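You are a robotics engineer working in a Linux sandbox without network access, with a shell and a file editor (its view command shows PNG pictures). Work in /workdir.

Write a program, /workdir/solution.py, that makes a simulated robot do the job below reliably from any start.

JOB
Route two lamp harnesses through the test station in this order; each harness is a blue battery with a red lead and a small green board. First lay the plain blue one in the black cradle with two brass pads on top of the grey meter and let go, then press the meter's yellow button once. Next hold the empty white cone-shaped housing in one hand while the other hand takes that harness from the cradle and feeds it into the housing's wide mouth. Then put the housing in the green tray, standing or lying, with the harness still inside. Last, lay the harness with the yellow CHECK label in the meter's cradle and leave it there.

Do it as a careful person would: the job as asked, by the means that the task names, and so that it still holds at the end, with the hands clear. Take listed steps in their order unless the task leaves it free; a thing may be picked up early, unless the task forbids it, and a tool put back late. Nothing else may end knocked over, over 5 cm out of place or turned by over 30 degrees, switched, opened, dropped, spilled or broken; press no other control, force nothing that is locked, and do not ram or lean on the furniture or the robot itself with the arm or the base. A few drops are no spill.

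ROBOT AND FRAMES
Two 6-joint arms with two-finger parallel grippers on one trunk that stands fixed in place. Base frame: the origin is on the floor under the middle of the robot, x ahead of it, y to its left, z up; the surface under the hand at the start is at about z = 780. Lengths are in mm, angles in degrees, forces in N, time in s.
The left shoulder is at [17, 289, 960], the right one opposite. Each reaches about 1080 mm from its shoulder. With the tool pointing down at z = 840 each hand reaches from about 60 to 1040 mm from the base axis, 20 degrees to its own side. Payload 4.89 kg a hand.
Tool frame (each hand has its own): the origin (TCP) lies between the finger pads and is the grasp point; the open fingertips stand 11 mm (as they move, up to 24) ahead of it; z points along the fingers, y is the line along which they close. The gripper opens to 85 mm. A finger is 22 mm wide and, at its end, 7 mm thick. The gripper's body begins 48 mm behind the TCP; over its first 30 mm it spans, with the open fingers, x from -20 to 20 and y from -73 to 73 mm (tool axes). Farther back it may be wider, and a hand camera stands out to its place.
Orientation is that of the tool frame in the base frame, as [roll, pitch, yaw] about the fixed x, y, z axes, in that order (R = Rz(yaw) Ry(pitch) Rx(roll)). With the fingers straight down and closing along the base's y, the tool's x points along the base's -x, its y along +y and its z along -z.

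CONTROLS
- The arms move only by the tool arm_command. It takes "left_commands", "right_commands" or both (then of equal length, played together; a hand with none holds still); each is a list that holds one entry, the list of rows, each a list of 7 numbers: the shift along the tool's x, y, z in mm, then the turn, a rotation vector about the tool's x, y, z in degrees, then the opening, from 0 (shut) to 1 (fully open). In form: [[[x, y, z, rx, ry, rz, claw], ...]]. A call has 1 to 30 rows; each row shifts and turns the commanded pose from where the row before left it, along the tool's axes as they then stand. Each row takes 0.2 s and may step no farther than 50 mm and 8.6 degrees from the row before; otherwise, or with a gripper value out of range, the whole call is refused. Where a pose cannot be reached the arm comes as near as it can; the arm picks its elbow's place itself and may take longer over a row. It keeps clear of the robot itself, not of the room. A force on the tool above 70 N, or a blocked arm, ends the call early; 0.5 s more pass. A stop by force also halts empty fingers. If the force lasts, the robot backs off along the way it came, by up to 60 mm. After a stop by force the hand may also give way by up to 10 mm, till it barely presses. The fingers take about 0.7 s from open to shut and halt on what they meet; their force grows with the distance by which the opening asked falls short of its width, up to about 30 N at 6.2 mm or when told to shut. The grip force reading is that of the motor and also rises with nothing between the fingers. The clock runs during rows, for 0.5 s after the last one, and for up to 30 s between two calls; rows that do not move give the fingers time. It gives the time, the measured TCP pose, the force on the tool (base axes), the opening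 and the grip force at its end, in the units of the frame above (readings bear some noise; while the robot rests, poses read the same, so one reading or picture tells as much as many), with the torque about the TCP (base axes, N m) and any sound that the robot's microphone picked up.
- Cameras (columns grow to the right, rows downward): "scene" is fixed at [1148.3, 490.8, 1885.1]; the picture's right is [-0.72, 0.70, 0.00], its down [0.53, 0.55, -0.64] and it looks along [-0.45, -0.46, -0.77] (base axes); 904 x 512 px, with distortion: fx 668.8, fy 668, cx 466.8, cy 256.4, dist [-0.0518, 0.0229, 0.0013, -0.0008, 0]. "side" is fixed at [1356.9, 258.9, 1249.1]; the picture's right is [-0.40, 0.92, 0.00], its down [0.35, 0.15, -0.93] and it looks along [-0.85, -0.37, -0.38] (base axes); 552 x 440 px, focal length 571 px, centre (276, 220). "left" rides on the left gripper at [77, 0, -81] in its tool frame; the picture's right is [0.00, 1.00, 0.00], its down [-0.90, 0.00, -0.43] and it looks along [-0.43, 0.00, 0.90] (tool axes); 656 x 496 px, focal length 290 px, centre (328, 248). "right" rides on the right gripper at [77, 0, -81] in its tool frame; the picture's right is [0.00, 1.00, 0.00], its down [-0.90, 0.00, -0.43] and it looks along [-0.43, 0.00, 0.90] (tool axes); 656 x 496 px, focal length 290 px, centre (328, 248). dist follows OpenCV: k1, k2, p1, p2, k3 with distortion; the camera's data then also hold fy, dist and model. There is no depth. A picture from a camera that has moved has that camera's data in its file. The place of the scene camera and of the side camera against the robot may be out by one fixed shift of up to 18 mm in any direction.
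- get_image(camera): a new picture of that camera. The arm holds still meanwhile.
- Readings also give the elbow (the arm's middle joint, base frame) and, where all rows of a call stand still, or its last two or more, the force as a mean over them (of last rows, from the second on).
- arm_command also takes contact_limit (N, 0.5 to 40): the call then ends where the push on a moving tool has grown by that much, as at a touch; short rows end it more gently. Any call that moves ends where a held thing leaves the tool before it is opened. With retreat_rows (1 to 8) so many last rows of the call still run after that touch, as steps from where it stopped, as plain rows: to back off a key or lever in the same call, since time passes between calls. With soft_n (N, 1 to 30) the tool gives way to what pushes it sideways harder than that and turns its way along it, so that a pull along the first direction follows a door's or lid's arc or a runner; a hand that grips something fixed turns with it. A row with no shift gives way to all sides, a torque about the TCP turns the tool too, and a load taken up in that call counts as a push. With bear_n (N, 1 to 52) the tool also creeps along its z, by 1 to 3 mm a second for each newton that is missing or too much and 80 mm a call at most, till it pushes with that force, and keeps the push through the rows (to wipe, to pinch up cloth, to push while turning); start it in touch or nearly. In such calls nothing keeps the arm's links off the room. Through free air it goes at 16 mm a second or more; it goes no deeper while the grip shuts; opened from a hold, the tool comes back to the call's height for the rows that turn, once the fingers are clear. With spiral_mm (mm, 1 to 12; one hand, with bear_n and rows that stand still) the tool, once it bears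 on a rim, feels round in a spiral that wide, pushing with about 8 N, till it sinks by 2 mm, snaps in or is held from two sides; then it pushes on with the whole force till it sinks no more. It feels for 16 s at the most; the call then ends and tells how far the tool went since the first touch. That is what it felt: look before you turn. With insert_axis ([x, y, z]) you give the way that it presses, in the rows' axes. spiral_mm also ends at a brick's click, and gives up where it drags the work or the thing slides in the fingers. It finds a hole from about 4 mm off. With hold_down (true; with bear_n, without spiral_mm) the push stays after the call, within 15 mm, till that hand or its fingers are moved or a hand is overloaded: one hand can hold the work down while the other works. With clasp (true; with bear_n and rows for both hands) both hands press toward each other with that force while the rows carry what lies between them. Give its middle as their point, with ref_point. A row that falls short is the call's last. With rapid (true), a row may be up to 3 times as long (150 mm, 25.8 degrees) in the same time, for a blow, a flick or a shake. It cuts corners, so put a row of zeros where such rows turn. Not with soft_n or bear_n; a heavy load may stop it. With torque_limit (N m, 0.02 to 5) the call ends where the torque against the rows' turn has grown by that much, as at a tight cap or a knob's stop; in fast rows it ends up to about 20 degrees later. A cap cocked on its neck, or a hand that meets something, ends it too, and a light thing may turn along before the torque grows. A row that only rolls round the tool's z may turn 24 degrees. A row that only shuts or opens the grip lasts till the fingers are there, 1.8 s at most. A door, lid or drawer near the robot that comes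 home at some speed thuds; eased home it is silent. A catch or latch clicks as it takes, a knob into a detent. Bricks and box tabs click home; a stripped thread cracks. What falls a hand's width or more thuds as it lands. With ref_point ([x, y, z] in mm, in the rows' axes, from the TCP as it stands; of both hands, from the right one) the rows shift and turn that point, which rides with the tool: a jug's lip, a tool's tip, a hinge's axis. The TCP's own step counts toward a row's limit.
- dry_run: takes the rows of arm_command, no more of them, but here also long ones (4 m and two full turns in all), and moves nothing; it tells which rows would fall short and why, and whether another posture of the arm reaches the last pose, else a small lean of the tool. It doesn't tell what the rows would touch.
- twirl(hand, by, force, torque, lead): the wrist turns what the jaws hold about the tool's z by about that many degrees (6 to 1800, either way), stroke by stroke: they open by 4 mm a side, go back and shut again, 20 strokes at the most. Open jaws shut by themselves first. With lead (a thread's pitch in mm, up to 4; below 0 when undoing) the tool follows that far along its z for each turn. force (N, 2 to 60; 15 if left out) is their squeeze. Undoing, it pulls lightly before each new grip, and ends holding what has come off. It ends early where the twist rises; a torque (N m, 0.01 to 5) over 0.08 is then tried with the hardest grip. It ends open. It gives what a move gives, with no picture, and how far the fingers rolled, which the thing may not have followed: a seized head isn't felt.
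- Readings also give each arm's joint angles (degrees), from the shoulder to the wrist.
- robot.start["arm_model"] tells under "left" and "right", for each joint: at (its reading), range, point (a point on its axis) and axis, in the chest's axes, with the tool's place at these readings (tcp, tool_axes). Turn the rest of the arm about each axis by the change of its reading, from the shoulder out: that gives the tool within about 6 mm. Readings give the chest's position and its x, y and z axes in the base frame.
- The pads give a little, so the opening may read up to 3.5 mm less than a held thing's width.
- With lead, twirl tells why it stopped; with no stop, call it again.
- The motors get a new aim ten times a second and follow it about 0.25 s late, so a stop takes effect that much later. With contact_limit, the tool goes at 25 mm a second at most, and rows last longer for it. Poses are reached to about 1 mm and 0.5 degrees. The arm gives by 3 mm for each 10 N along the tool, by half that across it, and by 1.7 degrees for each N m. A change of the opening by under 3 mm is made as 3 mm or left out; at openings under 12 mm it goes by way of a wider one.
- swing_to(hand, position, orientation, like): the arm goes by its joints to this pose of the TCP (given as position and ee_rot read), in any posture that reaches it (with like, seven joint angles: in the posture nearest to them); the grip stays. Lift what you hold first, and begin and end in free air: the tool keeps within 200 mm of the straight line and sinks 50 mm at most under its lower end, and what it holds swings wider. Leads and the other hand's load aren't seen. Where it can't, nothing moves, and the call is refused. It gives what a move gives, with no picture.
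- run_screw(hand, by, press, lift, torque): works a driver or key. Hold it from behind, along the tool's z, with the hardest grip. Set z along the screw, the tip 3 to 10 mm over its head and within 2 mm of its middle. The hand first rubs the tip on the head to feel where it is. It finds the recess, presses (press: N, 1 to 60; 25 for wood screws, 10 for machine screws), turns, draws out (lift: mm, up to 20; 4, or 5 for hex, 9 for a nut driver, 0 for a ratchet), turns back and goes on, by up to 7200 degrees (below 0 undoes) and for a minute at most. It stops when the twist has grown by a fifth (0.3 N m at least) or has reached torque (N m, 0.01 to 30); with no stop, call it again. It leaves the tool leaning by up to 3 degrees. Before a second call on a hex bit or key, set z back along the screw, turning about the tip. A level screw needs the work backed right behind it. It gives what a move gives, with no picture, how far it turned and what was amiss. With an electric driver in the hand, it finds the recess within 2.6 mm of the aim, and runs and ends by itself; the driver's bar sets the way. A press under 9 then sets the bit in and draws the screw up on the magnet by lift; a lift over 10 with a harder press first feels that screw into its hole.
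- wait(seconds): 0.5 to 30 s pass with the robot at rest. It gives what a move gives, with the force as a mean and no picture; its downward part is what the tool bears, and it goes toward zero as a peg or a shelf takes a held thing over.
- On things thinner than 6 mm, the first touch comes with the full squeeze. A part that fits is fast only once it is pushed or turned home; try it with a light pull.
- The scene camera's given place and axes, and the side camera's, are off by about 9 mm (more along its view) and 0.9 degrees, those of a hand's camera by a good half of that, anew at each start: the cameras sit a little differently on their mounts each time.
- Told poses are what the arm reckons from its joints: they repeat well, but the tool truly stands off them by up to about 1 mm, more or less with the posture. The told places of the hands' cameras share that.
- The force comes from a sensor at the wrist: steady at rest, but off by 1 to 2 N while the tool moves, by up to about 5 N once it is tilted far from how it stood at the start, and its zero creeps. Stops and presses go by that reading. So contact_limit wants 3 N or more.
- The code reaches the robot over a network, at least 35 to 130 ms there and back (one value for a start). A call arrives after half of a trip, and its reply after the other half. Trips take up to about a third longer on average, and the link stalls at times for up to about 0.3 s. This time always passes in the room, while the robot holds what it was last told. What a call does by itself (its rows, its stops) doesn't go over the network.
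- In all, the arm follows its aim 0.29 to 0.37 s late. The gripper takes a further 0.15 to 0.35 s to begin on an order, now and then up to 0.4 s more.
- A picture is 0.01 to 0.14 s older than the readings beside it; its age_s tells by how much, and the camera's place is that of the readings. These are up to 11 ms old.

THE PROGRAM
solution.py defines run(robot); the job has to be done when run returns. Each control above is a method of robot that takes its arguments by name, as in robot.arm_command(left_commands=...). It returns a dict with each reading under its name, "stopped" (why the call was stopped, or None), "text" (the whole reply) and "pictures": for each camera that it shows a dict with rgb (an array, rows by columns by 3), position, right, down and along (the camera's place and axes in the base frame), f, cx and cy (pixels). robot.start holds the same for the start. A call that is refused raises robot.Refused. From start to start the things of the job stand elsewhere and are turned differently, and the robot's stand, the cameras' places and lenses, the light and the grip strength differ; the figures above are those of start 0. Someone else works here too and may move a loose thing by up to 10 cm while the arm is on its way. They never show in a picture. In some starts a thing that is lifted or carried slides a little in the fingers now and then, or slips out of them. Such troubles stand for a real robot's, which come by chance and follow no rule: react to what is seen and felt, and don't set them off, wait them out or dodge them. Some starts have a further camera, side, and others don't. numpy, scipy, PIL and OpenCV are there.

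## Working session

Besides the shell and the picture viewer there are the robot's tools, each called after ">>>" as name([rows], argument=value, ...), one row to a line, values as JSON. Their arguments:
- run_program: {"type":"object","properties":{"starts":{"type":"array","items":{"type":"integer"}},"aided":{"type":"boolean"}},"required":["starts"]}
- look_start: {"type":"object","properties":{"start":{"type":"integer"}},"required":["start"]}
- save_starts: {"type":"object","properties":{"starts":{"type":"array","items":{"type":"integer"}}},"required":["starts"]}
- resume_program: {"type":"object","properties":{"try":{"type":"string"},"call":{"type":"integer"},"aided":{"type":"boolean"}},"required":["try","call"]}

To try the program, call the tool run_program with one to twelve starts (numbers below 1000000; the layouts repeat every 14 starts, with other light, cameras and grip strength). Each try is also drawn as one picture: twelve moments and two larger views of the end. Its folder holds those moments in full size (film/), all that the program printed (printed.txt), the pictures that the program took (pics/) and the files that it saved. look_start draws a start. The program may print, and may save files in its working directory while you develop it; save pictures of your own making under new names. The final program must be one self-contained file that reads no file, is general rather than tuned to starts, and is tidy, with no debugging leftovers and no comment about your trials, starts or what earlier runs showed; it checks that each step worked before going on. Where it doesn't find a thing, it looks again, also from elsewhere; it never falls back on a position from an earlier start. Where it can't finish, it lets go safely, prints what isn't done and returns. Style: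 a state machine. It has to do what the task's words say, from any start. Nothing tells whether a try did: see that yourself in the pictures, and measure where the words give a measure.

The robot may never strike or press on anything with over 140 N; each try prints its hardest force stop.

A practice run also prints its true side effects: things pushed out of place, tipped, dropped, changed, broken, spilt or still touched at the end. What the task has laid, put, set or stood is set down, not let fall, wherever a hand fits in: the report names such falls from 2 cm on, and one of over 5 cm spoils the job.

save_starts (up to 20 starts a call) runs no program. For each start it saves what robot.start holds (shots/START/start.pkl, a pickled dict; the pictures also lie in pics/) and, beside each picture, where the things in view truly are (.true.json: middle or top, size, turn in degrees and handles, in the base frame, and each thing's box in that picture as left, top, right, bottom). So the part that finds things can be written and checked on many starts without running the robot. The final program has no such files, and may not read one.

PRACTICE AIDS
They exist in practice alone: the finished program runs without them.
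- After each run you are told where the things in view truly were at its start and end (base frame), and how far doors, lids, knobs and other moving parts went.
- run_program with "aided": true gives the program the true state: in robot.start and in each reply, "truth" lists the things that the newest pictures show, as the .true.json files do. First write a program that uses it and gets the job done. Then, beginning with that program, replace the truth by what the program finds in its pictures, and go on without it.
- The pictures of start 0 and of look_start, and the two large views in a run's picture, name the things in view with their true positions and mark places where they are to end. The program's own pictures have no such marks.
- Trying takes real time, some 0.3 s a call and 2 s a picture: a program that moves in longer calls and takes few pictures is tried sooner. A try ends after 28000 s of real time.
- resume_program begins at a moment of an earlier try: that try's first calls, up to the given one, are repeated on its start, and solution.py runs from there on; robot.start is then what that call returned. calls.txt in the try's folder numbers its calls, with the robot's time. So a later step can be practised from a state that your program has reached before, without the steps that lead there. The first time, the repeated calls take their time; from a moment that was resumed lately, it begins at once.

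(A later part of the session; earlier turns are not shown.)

View /workdir/v/a.png

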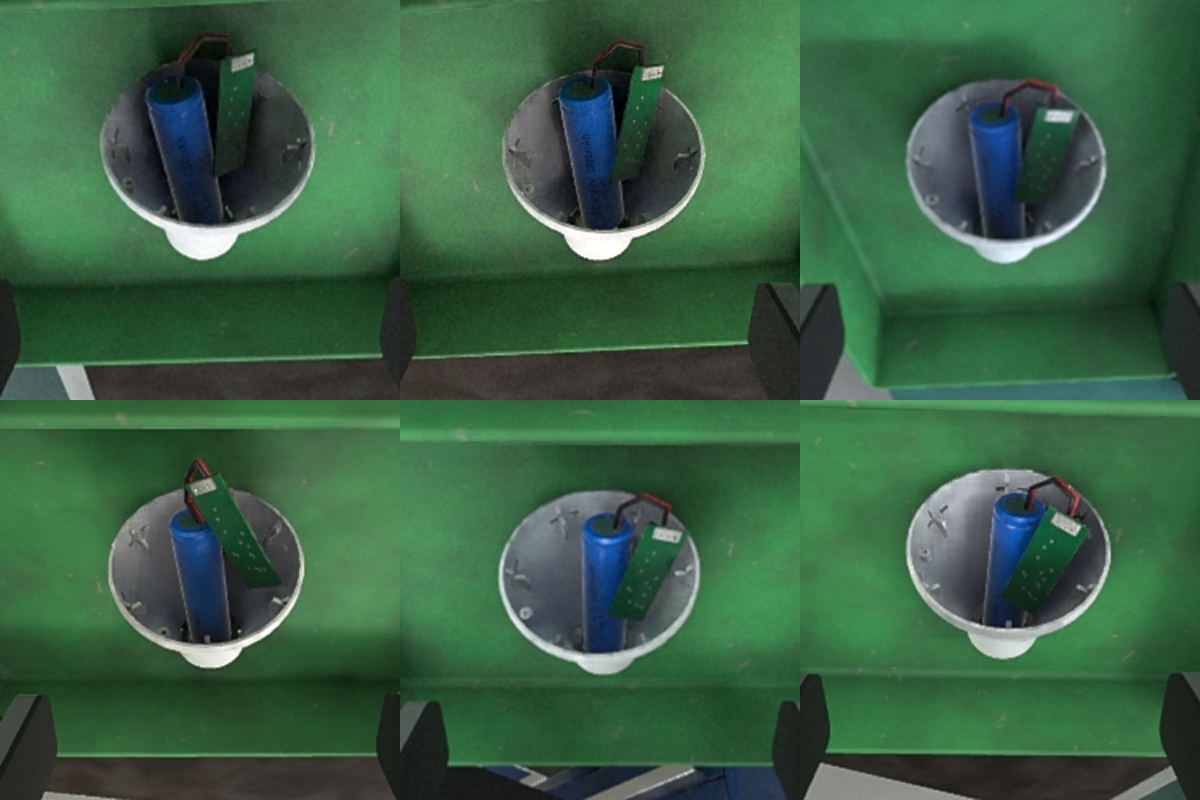

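>>> run_program(starts=[547354,154245,360896,289760,536845,661942,688660])

```text
start 547354: the program ran to its end; ended at 230 s after 104 calls; force stops 0; side effects: none; picture: runs/022_start547354/film.png
truly, at the start (base frame, mm): battery middle [638.0, 50.0, 789.0], turned -90.0 degrees; meter cradle top [905.0, -70.0, 836.0], turned -90.0 degrees; yellow test button middle [832.0, -115.0, 835.0], slid to -0.0 (shut 0.0, open 4.0); empty housing middle [770.0, -189.0, 816.0], turned -76.0 degrees; green pass tray top [383.0, -284.0, 784.0], turned 25.0 degrees; suspect battery middle [638.0, 170.0, 789.0], turned -90.0 degrees; driver board middle [618.0, 141.0, 782.0], turned to -0.0 degrees (shut 0.0, open 170.0); tester mains switch middle [823.0, 160.0, 812.0], turned to -24.0 degrees (shut -24.0, open 24.0); sprung thread contact middle [900.0, 206.0, 871.0], slid to -0.0 (shut 0.0, open 4.0); driver board middle [620.0, 27.0, 782.0], turned to -0.0 degrees (shut 0.0, open 170.0); red air valve lever middle [905.0, 420.0, 885.0], turned to 0.0 degrees (shut 0.0, open 90.0); green pass tray middle [383.0, -284.0, 805.0], turned 25.0 degrees
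truly, at the end (base frame, mm): battery middle [382.0, -283.0, 798.0], turned 120.0 degrees; meter cradle top [905.0, -70.0, 836.0], turned -90.0 degrees; yellow test button middle [832.0, -115.0, 835.0], slid to -0.0 (shut 0.0, open 4.0); empty housing middle [386.0, -282.0, 806.0], turned -105.0 degrees; green pass tray top [383.0, -284.0, 784.0], turned 25.0 degrees; suspect battery middle [897.0, -70.0, 845.0], turned -16.0 degrees; battery lead middle [890.0, -106.0, 844.0], turned to -0.8 degrees (shut 0.0, open 110.0); driver board middle [918.0, -96.0, 838.0], turned to 1.9 degrees (shut 0.0, open 170.0); battery lead middle [909.0, -115.0, 841.0], turned to 1.3 degrees (shut 0.0, open 110.0); battery lead middle [901.0, -119.0, 842.0], turned to 0.4 degrees (shut 0.0, open 110.0); tester mains switch middle [823.0, 160.0, 812.0], turned to -24.0 degrees (shut -24.0, open 24.0); sprung thread contact middle [900.0, 206.0, 871.0], slid to -0.0 (shut 0.0, open 4.0); press ram middle [776.0, 654.0, 1079.0], slid to 0.0 (shut 0.0, open 105.0); thin nylon block middle [706.0, 672.0, 840.0], turned -78.0 degrees; air hose middle [833.0, 684.0, 913.0]; red air valve lever middle [905.0, 420.0, 885.0], turned to 0.0 degrees (shut 0.0, open 90.0)
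truly, parts that move: yellow test button slides from 0 (shut) to 4 (open) mm: -0 at the start, -0 to 4 on the way, -0 at the end; driver board turns from 0 (shut) to 170 (open) degrees: -0 at the start, -0 to -0 on the way, -0 at the end; tester mains switch turns from -24 (shut) to 24 (open) degrees: -24 at the start, -24 to -24 on the way, -24 at the end; sprung thread contact slides from 0 (shut) to 4 (open) mm: -0 at the start, -0 to -0 on the way, -0 at the end; driver board turns from 0 (shut) to 170 (open) degrees: -0 at the start, -0 to -0 on the way, -0 at the end; red air valve lever turns from 0 (shut) to 90 (open) degrees: 0 at the start, 0 to 0 on the way, 0 at the end; battery lead turns from 0 (shut) to 110 (open) degrees: 0.2 at the start, 0.2 to 0.3 on the way, 0.3 at the end; battery lead turns from 0 (shut) to 110 (open) degrees: -0 at the start, -0 to -0 on the way, 0 at the end
The job is done.

start 154245: the program ran to its end; ended at 247 s after 118 calls; force stops 0; side effects: none; picture: runs/022_start154245/film.png
truly, at the start (base frame, mm): battery middle [638.0, 100.0, 789.0], turned -90.0 degrees; meter cradle top [905.0, -20.0, 836.0], turned -90.0 degrees; yellow test button middle [832.0, -65.0, 835.0], slid to -0.0 (shut 0.0, open 4.0); empty housing middle [661.0, -186.0, 816.0], turned -140.0 degrees; green pass tray top [416.0, -8.0, 784.0], turned 161.0 degrees; suspect battery middle [638.0, 220.0, 789.0], turned -90.0 degrees; driver board middle [618.0, 191.0, 782.0], turned to -0.0 degrees (shut 0.0, open 170.0); driver board middle [620.0, 77.0, 782.0], turned to -0.0 degrees (shut 0.0, open 170.0); green pass tray middle [416.0, -8.0, 805.0], turned 161.0 degrees; tester mains switch middle [823.0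, 210.0, 812.0], turned to -24.0 degrees (shut -24.0, open 24.0); sprung thread contact middle [900.0, 256.0, 871.0], slid to -0.0 (shut 0.0, open 4.0)
truly, at the end (base frame, mm): battery middle [413.0, -17.0, 798.0], turned 83.0 degrees; meter cradle top [905.0, -20.0, 836.0], turned -90.0 degrees; yellow test button middle [832.0, -65.0, 835.0], slid to -0.0 (shut 0.0, open 4.0); empty housing middle [418.0, -16.0, 806.0], turned 84.0 degrees; green pass tray top [416.0, -8.0, 784.0], turned 161.0 degrees; suspect battery middle [897.0, -18.0, 845.0], turned -15.0 degrees; battery lead middle [891.0, -55.0, 844.0], turned to -0.0 degrees (shut 0.0, open 110.0); battery lead middle [893.0, -64.0, 843.0], turned to -0.0 degrees (shut 0.0, open 110.0); driver board middle [919.0, -44.0, 837.0], turned to -0.1 degrees (shut 0.0, open 170.0); battery lead middle [910.0, -63.0, 840.0], turned to -0.1 degrees (shut 0.0, open 110.0); battery lead middle [902.0, -68.0, 841.0], turned to 0.3 degrees (shut 0.0, open 110.0); tester mains switch middle [823.0, 210.0, 812.0], turned to -24.0 degrees (shut -24.0, open 24.0); sprung thread contact middle [900.0, 256.0, 871.0], slid to -0.0 (shut 0.0, open 4.0); hand brush middle [1300.0, 149.0, 1059.0], turned -82.0 degrees
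truly, parts that move: yellow test button slides from 0 (shut) to 4 (open) mm: -0 at the start, -0 to 4 on the way, -0 at the end; driver board turns from 0 (shut) to 170 (open) degrees: -0 at the start, -0 to -0 on the way, -0 at the end; driver board turns from 0 (shut) to 170 (open) degrees: -0 at the start, -0 to -0 on the way, -0 at the end; tester mains switch turns from -24 (shut) to 24 (open) degrees: -24 at the start, -24 to -24 on the way, -24 at the end; sprung thread contact slides from 0 (shut) to 4 (open) mm: -0 at the start, -0 to -0 on the way, -0 at the end; battery lead turns from 0 (shut) to 110 (open) degrees: 0.2 at the start, 0.2 to 0.7 on the way, 0.7 at the end; battery lead turns from 0 (shut) to 110 (open) degrees: -0 at the start, -0 to -0 on the way, -0 at the end; battery lead turns from 0 (shut) to 110 (open) degrees: -0 at the start, -0.4 to 0.1 on the way, -0.4 at the end
The job is done.

start 360896: the program ran to its end; ended at 237 s after 112 calls; force stops 0; side effects: none; picture: runs/022_start360896/film.png
truly, at the start (base frame, mm): battery middle [738.0, 150.0, 789.0], turned -90.0 degrees; meter cradle top [1005.0, 30.0, 836.0], turned -90.0 degrees; yellow test button middle [932.0, -15.0, 835.0], slid to -0.0 (shut 0.0, open 4.0); empty housing middle [761.0, -229.0, 816.0], turned -5.0 degrees; green pass tray top [447.0, -159.0, 784.0], turned -179.0 degrees; suspect battery middle [738.0, 270.0, 789.0], turned -90.0 degrees; green pass tray middle [447.0, -159.0, 805.0], turned -179.0 degrees; driver board middle [720.0, 127.0, 782.0], turned to -0.0 degrees (shut 0.0, open 170.0); driver board middle [718.0, 241.0, 782.0], turned to -0.0 degrees (shut 0.0, open 170.0)
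truly, at the end (base frame, mm): battery middle [443.0, -157.0, 798.0], turned 92.0 degrees; meter cradle top [1005.0, 30.0, 836.0], turned -90.0 degrees; yellow test button middle [932.0, -15.0, 835.0], slid to -0.0 (shut 0.0, open 4.0); empty housing middle [449.0, -155.0, 806.0], turned -96.0 degrees; green pass tray top [447.0, -159.0, 784.0], turned -179.0 degrees; suspect battery middle [1004.0, 29.0, 845.0], turned -40.0 degrees; battery lead middle [983.0, -2.0, 844.0], turned to -0.2 degrees (shut 0.0, open 110.0); battery lead middle [982.0, -11.0, 843.0], turned to 0.2 degrees (shut 0.0, open 110.0); driver board middle [1014.0, -5.0, 837.0], turned to -0.0 degrees (shut 0.0, open 170.0); battery lead middle [988.0, -18.0, 841.0], turned to 0.1 degrees (shut 0.0, open 110.0); battery lead middle [997.0, -17.0, 840.0], turned to -0.1 degrees (shut 0.0, open 110.0); tester mains switch middle [923.0, 260.0, 812.0], turned to -24.0 degrees (shut -24.0, open 24.0)
truly, parts that move: yellow test button slides from 0 (shut) to 4 (open) mm: -0 at the start, -0 to 4 on the way, -0 at the end; driver board turns from 0 (shut) to 170 (open) degrees: -0 at the start, -0 to -0 on the way, -0 at the end; driver board turns from 0 (shut) to 170 (open) degrees: -0 at the start, -0 to -0 on the way, -0 at the end; tester mains switch turns from -24 (shut) to 24 (open) degrees: -24 at the start, -24 to -24 on the way, -24 at the end; battery lead turns from 0 (shut) to 110 (open) degrees: -0 at the start, -0 to -0 on the way, -0 at the end; battery lead turns from 0 (shut) to 110 (open) degrees: 0.2 at the start, 0.2 to 1.2 on the way, 1.2 at the end; driver board turns from 0 (shut) to 170 (open) degrees: -0 at the start, -0.1 to -0 on the way, -0 at the end; battery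 lead turns from 0 (shut) to 110 (open) degrees: -0 at the start, -0 to -0 on the way, -0 at the end
The job is done.

start 289760: the program ran to its end; ended at 213 s after 100 calls; force stops 0; side effects: none; picture: runs/022_start289760/film.png
truly, at the start (base frame, mm): battery middle [738.0, 100.0, 789.0], turned -90.0 degrees; meter cradle top [1005.0, -20.0, 836.0], turned -90.0 degrees; yellow test button middle [932.0, -65.0, 835.0], slid to -0.0 (shut 0.0, open 4.0); empty housing middle [811.0, -79.0, 816.0], turned -180.0 degrees; green pass tray top [518.0, -40.0, 784.0], turned 41.0 degrees; suspect battery middle [738.0, 220.0, 789.0], turned -90.0 degrees; green pass tray middle [518.0, -40.0, 805.0], turned 41.0 degrees; driver board middle [718.0, 191.0, 782.0], turned to -0.0 degrees (shut 0.0, open 170.0); driver board middle [720.0, 77.0, 782.0], turned to -0.0 degrees (shut 0.0, open 170.0)
truly, at the end (base frame, mm): battery middle [509.0, -42.0, 798.0], turned 136.0 degrees; meter cradle top [1005.0, -20.0, 836.0], turned -90.0 degrees; yellow test button middle [932.0, -65.0, 835.0], slid to -0.0 (shut 0.0, open 4.0); empty housing middle [512.0, -36.0, 806.0], turned 126.0 degrees; green pass tray top [518.0, -40.0, 784.0], turned 41.0 degrees; suspect battery middle [1005.0, -19.0, 845.0], turned -45.0 degrees; battery lead middle [982.0, -48.0, 844.0], turned to 0.1 degrees (shut 0.0, open 110.0); battery lead middle [979.0, -57.0, 843.0], turned to 0.2 degrees (shut 0.0, open 110.0); driver board middle [1012.0, -53.0, 837.0], turned to -0.0 degrees (shut 0.0, open 170.0); battery lead middle [994.0, -65.0, 840.0], turned to 0.1 degrees (shut 0.0, open 110.0); battery lead middle [985.0, -64.0, 841.0], turned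 to -0.0 degrees (shut 0.0, open 110.0); tester mains switch middle [923.0, 210.0, 812.0], turned to -24.0 degrees (shut -24.0, open 24.0)
truly, parts that move: yellow test button slides from 0 (shut) to 4 (open) mm: -0 at the start, -0 to 4 on the way, -0 at the end; driver board turns from 0 (shut) to 170 (open) degrees: -0 at the start, -0 to -0 on the way, -0 at the end; driver board turns from 0 (shut) to 170 (open) degrees: -0 at the start, -0 to -0 on the way, -0 at the end; tester mains switch turns from -24 (shut) to 24 (open) degrees: -24 at the start, -24 to -24 on the way, -24 at the end; battery lead turns from 0 (shut) to 110 (open) degrees: -0 at the start, -0 to -0 on the way, -0 at the end; battery lead turns from 0 (shut) to 110 (open) degrees: 0.2 at the start, 0.2 to 0.2 on the way, 0.2 at the end; battery lead turns from 0 (shut) to 110 (open) degrees: -0 at the start, -0 to -0 on the way, -0 at the end; battery lead turns from 0 (shut) to 110 (open) degrees: -0 at the start, -0 to -0 on the way, -0 at the end
The job is done.

start 536845: the program ran to its end; ended at 214 s after 99 calls; force stops 0; side effects: none; picture: runs/022_start536845/film.png
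truly, at the start (base frame, mm): battery middle [738.0, 100.0, 789.0], turned -90.0 degrees; meter cradle top [1005.0, -20.0, 836.0], turned -90.0 degrees; yellow test button middle [932.0, -65.0, 835.0], slid to -0.0 (shut 0.0, open 4.0); empty housing middle [685.0, 31.0, 816.0], turned -144.0 degrees; green pass tray top [446.0, -196.0, 784.0], turned -13.0 degrees; suspect battery middle [738.0, 220.0, 789.0], turned -90.0 degrees; driver board middle [718.0, 191.0, 782.0], turned to -0.0 degrees (shut 0.0, open 170.0); driver board middle [720.0, 77.0, 782.0], turned to -0.0 degrees (shut 0.0, open 170.0); green pass tray middle [446.0, -196.0, 805.0], turned -13.0 degrees
truly, at the end (base frame, mm): battery middle [444.0, -194.0, 798.0], turned 70.0 degrees; meter cradle top [1005.0, -20.0, 836.0], turned -90.0 degrees; yellow test button middle [932.0, -65.0, 835.0], slid to -0.0 (shut 0.0, open 4.0); empty housing middle [448.0, -197.0, 806.0], turned 78.0 degrees; green pass tray top [446.0, -196.0, 784.0], turned -13.0 degrees; suspect battery middle [1004.0, -20.0, 845.0], turned -44.0 degrees; battery lead middle [981.0, -50.0, 844.0], turned to 0.5 degrees (shut 0.0, open 110.0); battery lead middle [979.0, -58.0, 843.0], turned to 0.0 degrees (shut 0.0, open 110.0); driver board middle [1011.0, -54.0, 837.0], turned to 1.0 degrees (shut 0.0, open 170.0); battery lead middle [994.0, -66.0, 841.0], turned to 0.5 degrees (shut 0.0, open 110.0); battery lead middle [985.0, -66.0, 841.0], turned to -0.0 degrees (shut 0.0, open 110.0); tester mains switch middle [923.0, 210.0, 812.0], turned to -24.0 degrees (shut -24.0, open 24.0)
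truly, parts that move: yellow test button slides from 0 (shut) to 4 (open) mm: -0 at the start, -0 to 4 on the way, -0 at the end; driver board turns from 0 (shut) to 170 (open) degrees: -0 at the start, -0 to -0 on the way, -0 at the end; driver board turns from 0 (shut) to 170 (open) degrees: -0 at the start, -0 to -0 on the way, -0 at the end; tester mains switch turns from -24 (shut) to 24 (open) degrees: -24 at the start, -24 to -24 on the way, -24 at the end; battery lead turns from 0 (shut) to 110 (open) degrees: -0 at the start, -0 to -0 on the way, -0 at the end; battery lead turns from 0 (shut) to 110 (open) degrees: 0.2 at the start, 0.2 to 0.3 on the way, 0.3 at the end; battery lead turns from 0 (shut) to 110 (open) degrees: -0 at the start, -0 to -0 on the way, 0 at the end; battery lead turns from 0 (shut) to 110 (open) degrees: -0 at the start, -0 to -0 on the way, -0 at the end
The job is done.

start 661942: the program ran to its end; ended at 251 s after 115 calls; force stops 0; side effects: none; picture: runs/022_start661942/film.png
truly, at the start (base frame, mm): battery middle [738.0, 100.0, 789.0], turned -90.0 degrees; meter cradle top [1005.0, -20.0, 836.0], turned -90.0 degrees; yellow test button middle [932.0, -65.0, 835.0], slid to -0.0 (shut 0.0, open 4.0); empty housing middle [969.0, -158.0, 816.0], turned 72.0 degrees; green pass tray top [504.0, -63.0, 784.0], turned 25.0 degrees; suspect battery middle [738.0, 220.0, 789.0], turned -90.0 degrees; driver board middle [718.0, 191.0, 782.0], turned to -0.0 degrees (shut 0.0, open 170.0); green pass tray middle [504.0, -63.0, 805.0], turned 25.0 degrees; driver board middle [720.0, 77.0, 782.0], turned to -0.0 degrees (shut 0.0, open 170.0)
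truly, at the end (base frame, mm): battery middle [506.0, -72.0, 798.0], turned 129.0 degrees; meter cradle top [1005.0, -20.0, 836.0], turned -90.0 degrees; yellow test button middle [932.0, -65.0, 835.0], slid to -0.0 (shut 0.0, open 4.0); empty housing middle [508.0, -68.0, 806.0], turned -40.0 degrees; green pass tray top [504.0, -63.0, 784.0], turned 25.0 degrees; suspect battery middle [1005.0, -20.0, 845.0], turned -44.0 degrees; battery lead middle [979.0, -57.0, 843.0], turned to 0.2 degrees (shut 0.0, open 110.0); driver board middle [1012.0, -53.0, 837.0], turned to -0.2 degrees (shut 0.0, open 170.0); battery lead middle [994.0, -65.0, 840.0], turned to -0.1 degrees (shut 0.0, open 110.0); battery lead middle [985.0, -65.0, 841.0], turned to 0.2 degrees (shut 0.0, open 110.0); tester mains switch middle [923.0, 210.0, 812.0], turned to -24.0 degrees (shut -24.0, open 24.0); hand brush middle [1400.0, 149.0, 1059.0], turned -82.0 degrees
truly, parts that move: yellow test button slides from 0 (shut) to 4 (open) mm: -0 at the start, -0 to 4 on the way, -0 at the end; driver board turns from 0 (shut) to 170 (open) degrees: -0 at the start, -0 to -0 on the way, -0 at the end; driver board turns from 0 (shut) to 170 (open) degrees: -0 at the start, -0 to -0 on the way, -0 at the end; tester mains switch turns from -24 (shut) to 24 (open) degrees: -24 at the start, -24 to -24 on the way, -24 at the end; battery lead turns from 0 (shut) to 110 (open) degrees: -0 at the start, -0 to -0 on the way, -0 at the end; battery lead turns from 0 (shut) to 110 (open) degrees: 0.2 at the start, 0.2 to 0.2 on the way, 0.2 at the end; battery lead turns from 0 (shut) to 110 (open) degrees: -0 at the start, -0 to -0 on the way, -0 at the end; battery lead turns from 0 (shut) to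 110 (open) degrees: -0 at the start, -0 to -0 on the way, -0 at the end
The job is done.

start 688660: the program ran to its end; ended at 201 s after 97 calls; force stops 0; side effects: none; picture: runs/022_start688660/film.png
truly, at the start (base frame, mm): battery middle [688.0, 50.0, 789.0], turned -90.0 degrees; meter cradle top [955.0, -70.0, 836.0], turned -90.0 degrees; yellow test button middle [882.0, -115.0, 835.0], slid to -0.0 (shut 0.0, open 4.0); empty housing middle [633.0, -223.0, 816.0], turned 130.0 degrees; green pass tray top [457.0, -70.0, 784.0], turned -94.0 degrees; suspect battery middle [688.0, 170.0, 789.0], turned -90.0 degrees; driver board middle [668.0, 141.0, 782.0], turned to -0.0 degrees (shut 0.0, open 170.0); driver board middle [670.0, 27.0, 782.0], turned to -0.0 degrees (shut 0.0, open 170.0)
truly, at the end (base frame, mm): battery middle [468.0, -78.0, 798.0], turned -176.0 degrees; meter cradle top [955.0, -70.0, 836.0], turned -90.0 degrees; yellow test button middle [882.0, -115.0, 835.0], slid to -0.0 (shut 0.0, open 4.0); empty housing middle [466.0, -73.0, 806.0], turned 135.0 degrees; green pass tray top [457.0, -70.0, 784.0], turned -94.0 degrees; suspect battery middle [946.0, -69.0, 845.0], turned -15.0 degrees; battery lead middle [940.0, -106.0, 844.0], turned to -0.1 degrees (shut 0.0, open 110.0); battery lead middle [943.0, -115.0, 843.0], turned to -1.5 degrees (shut 0.0, open 110.0); driver board middle [969.0, -95.0, 838.0], turned to -0.5 degrees (shut 0.0, open 170.0); battery lead middle [959.0, -114.0, 841.0], turned to -0.2 degrees (shut 0.0, open 110.0); battery lead middle [951.0, -119.0, 842.0], turned to 0.2 degrees (shut 0.0, open 110.0); tester mains switch middle [873.0, 160.0, 812.0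], turned to -24.0 degrees (shut -24.0, open 24.0); press ram middle [826.0, 654.0, 1079.0], slid to 0.0 (shut 0.0, open 105.0)
truly, parts that move: yellow test button slides from 0 (shut) to 4 (open) mm: -0 at the start, -0 to 4 on the way, -0 at the end; driver board turns from 0 (shut) to 170 (open) degrees: -0 at the start, -0.1 to -0 on the way, -0.1 at the end; driver board turns from 0 (shut) to 170 (open) degrees: -0 at the start, -0 to -0 on the way, -0 at the end; tester mains switch turns from -24 (shut) to 24 (open) degrees: -24 at the start, -24 to -24 on the way, -24 at the end; battery lead turns from 0 (shut) to 110 (open) degrees: -0 at the start, -0 to 0.6 on the way, 0.6 at the end; battery lead turns from 0 (shut) to 110 (open) degrees: 0.2 at the start, 0.2 to 0.2 on the way, 0.2 at the end; battery lead turns from 0 (shut) to 110 (open) degrees: -0 at the start, -0.2 to -0 on the way, -0.2 at the end; battery lead turns from 0 (shut) to 110 (open) degrees: -0 at the start, -0 to -0 on the way, -0 at the end
The job is done.
```

```bash
cd /workdir && md5sum solution.py && wc -l solution.py && python3 -m py_compile solution.py && echo compiled && grep -n -E "open\(|np\.load|pickle|imread|imwrite|truth|np\.save" solution.py | head; ls runs | tail -20
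```

```text
ac278d6d50f59c80976a02a520ad0e3a  solution.py
1613 solution.py
compiled
020_start2199
020_start285229
020_start400750
020_start428206
020_start710818
020_start712958
021_start104345
021_start15815
021_start18604
021_start309364
021_start596511
021_start775465
021_start81253
022_start154245
022_start289760
022_start360896
022_start536845
022_start547354
022_start661942
022_start688660
```

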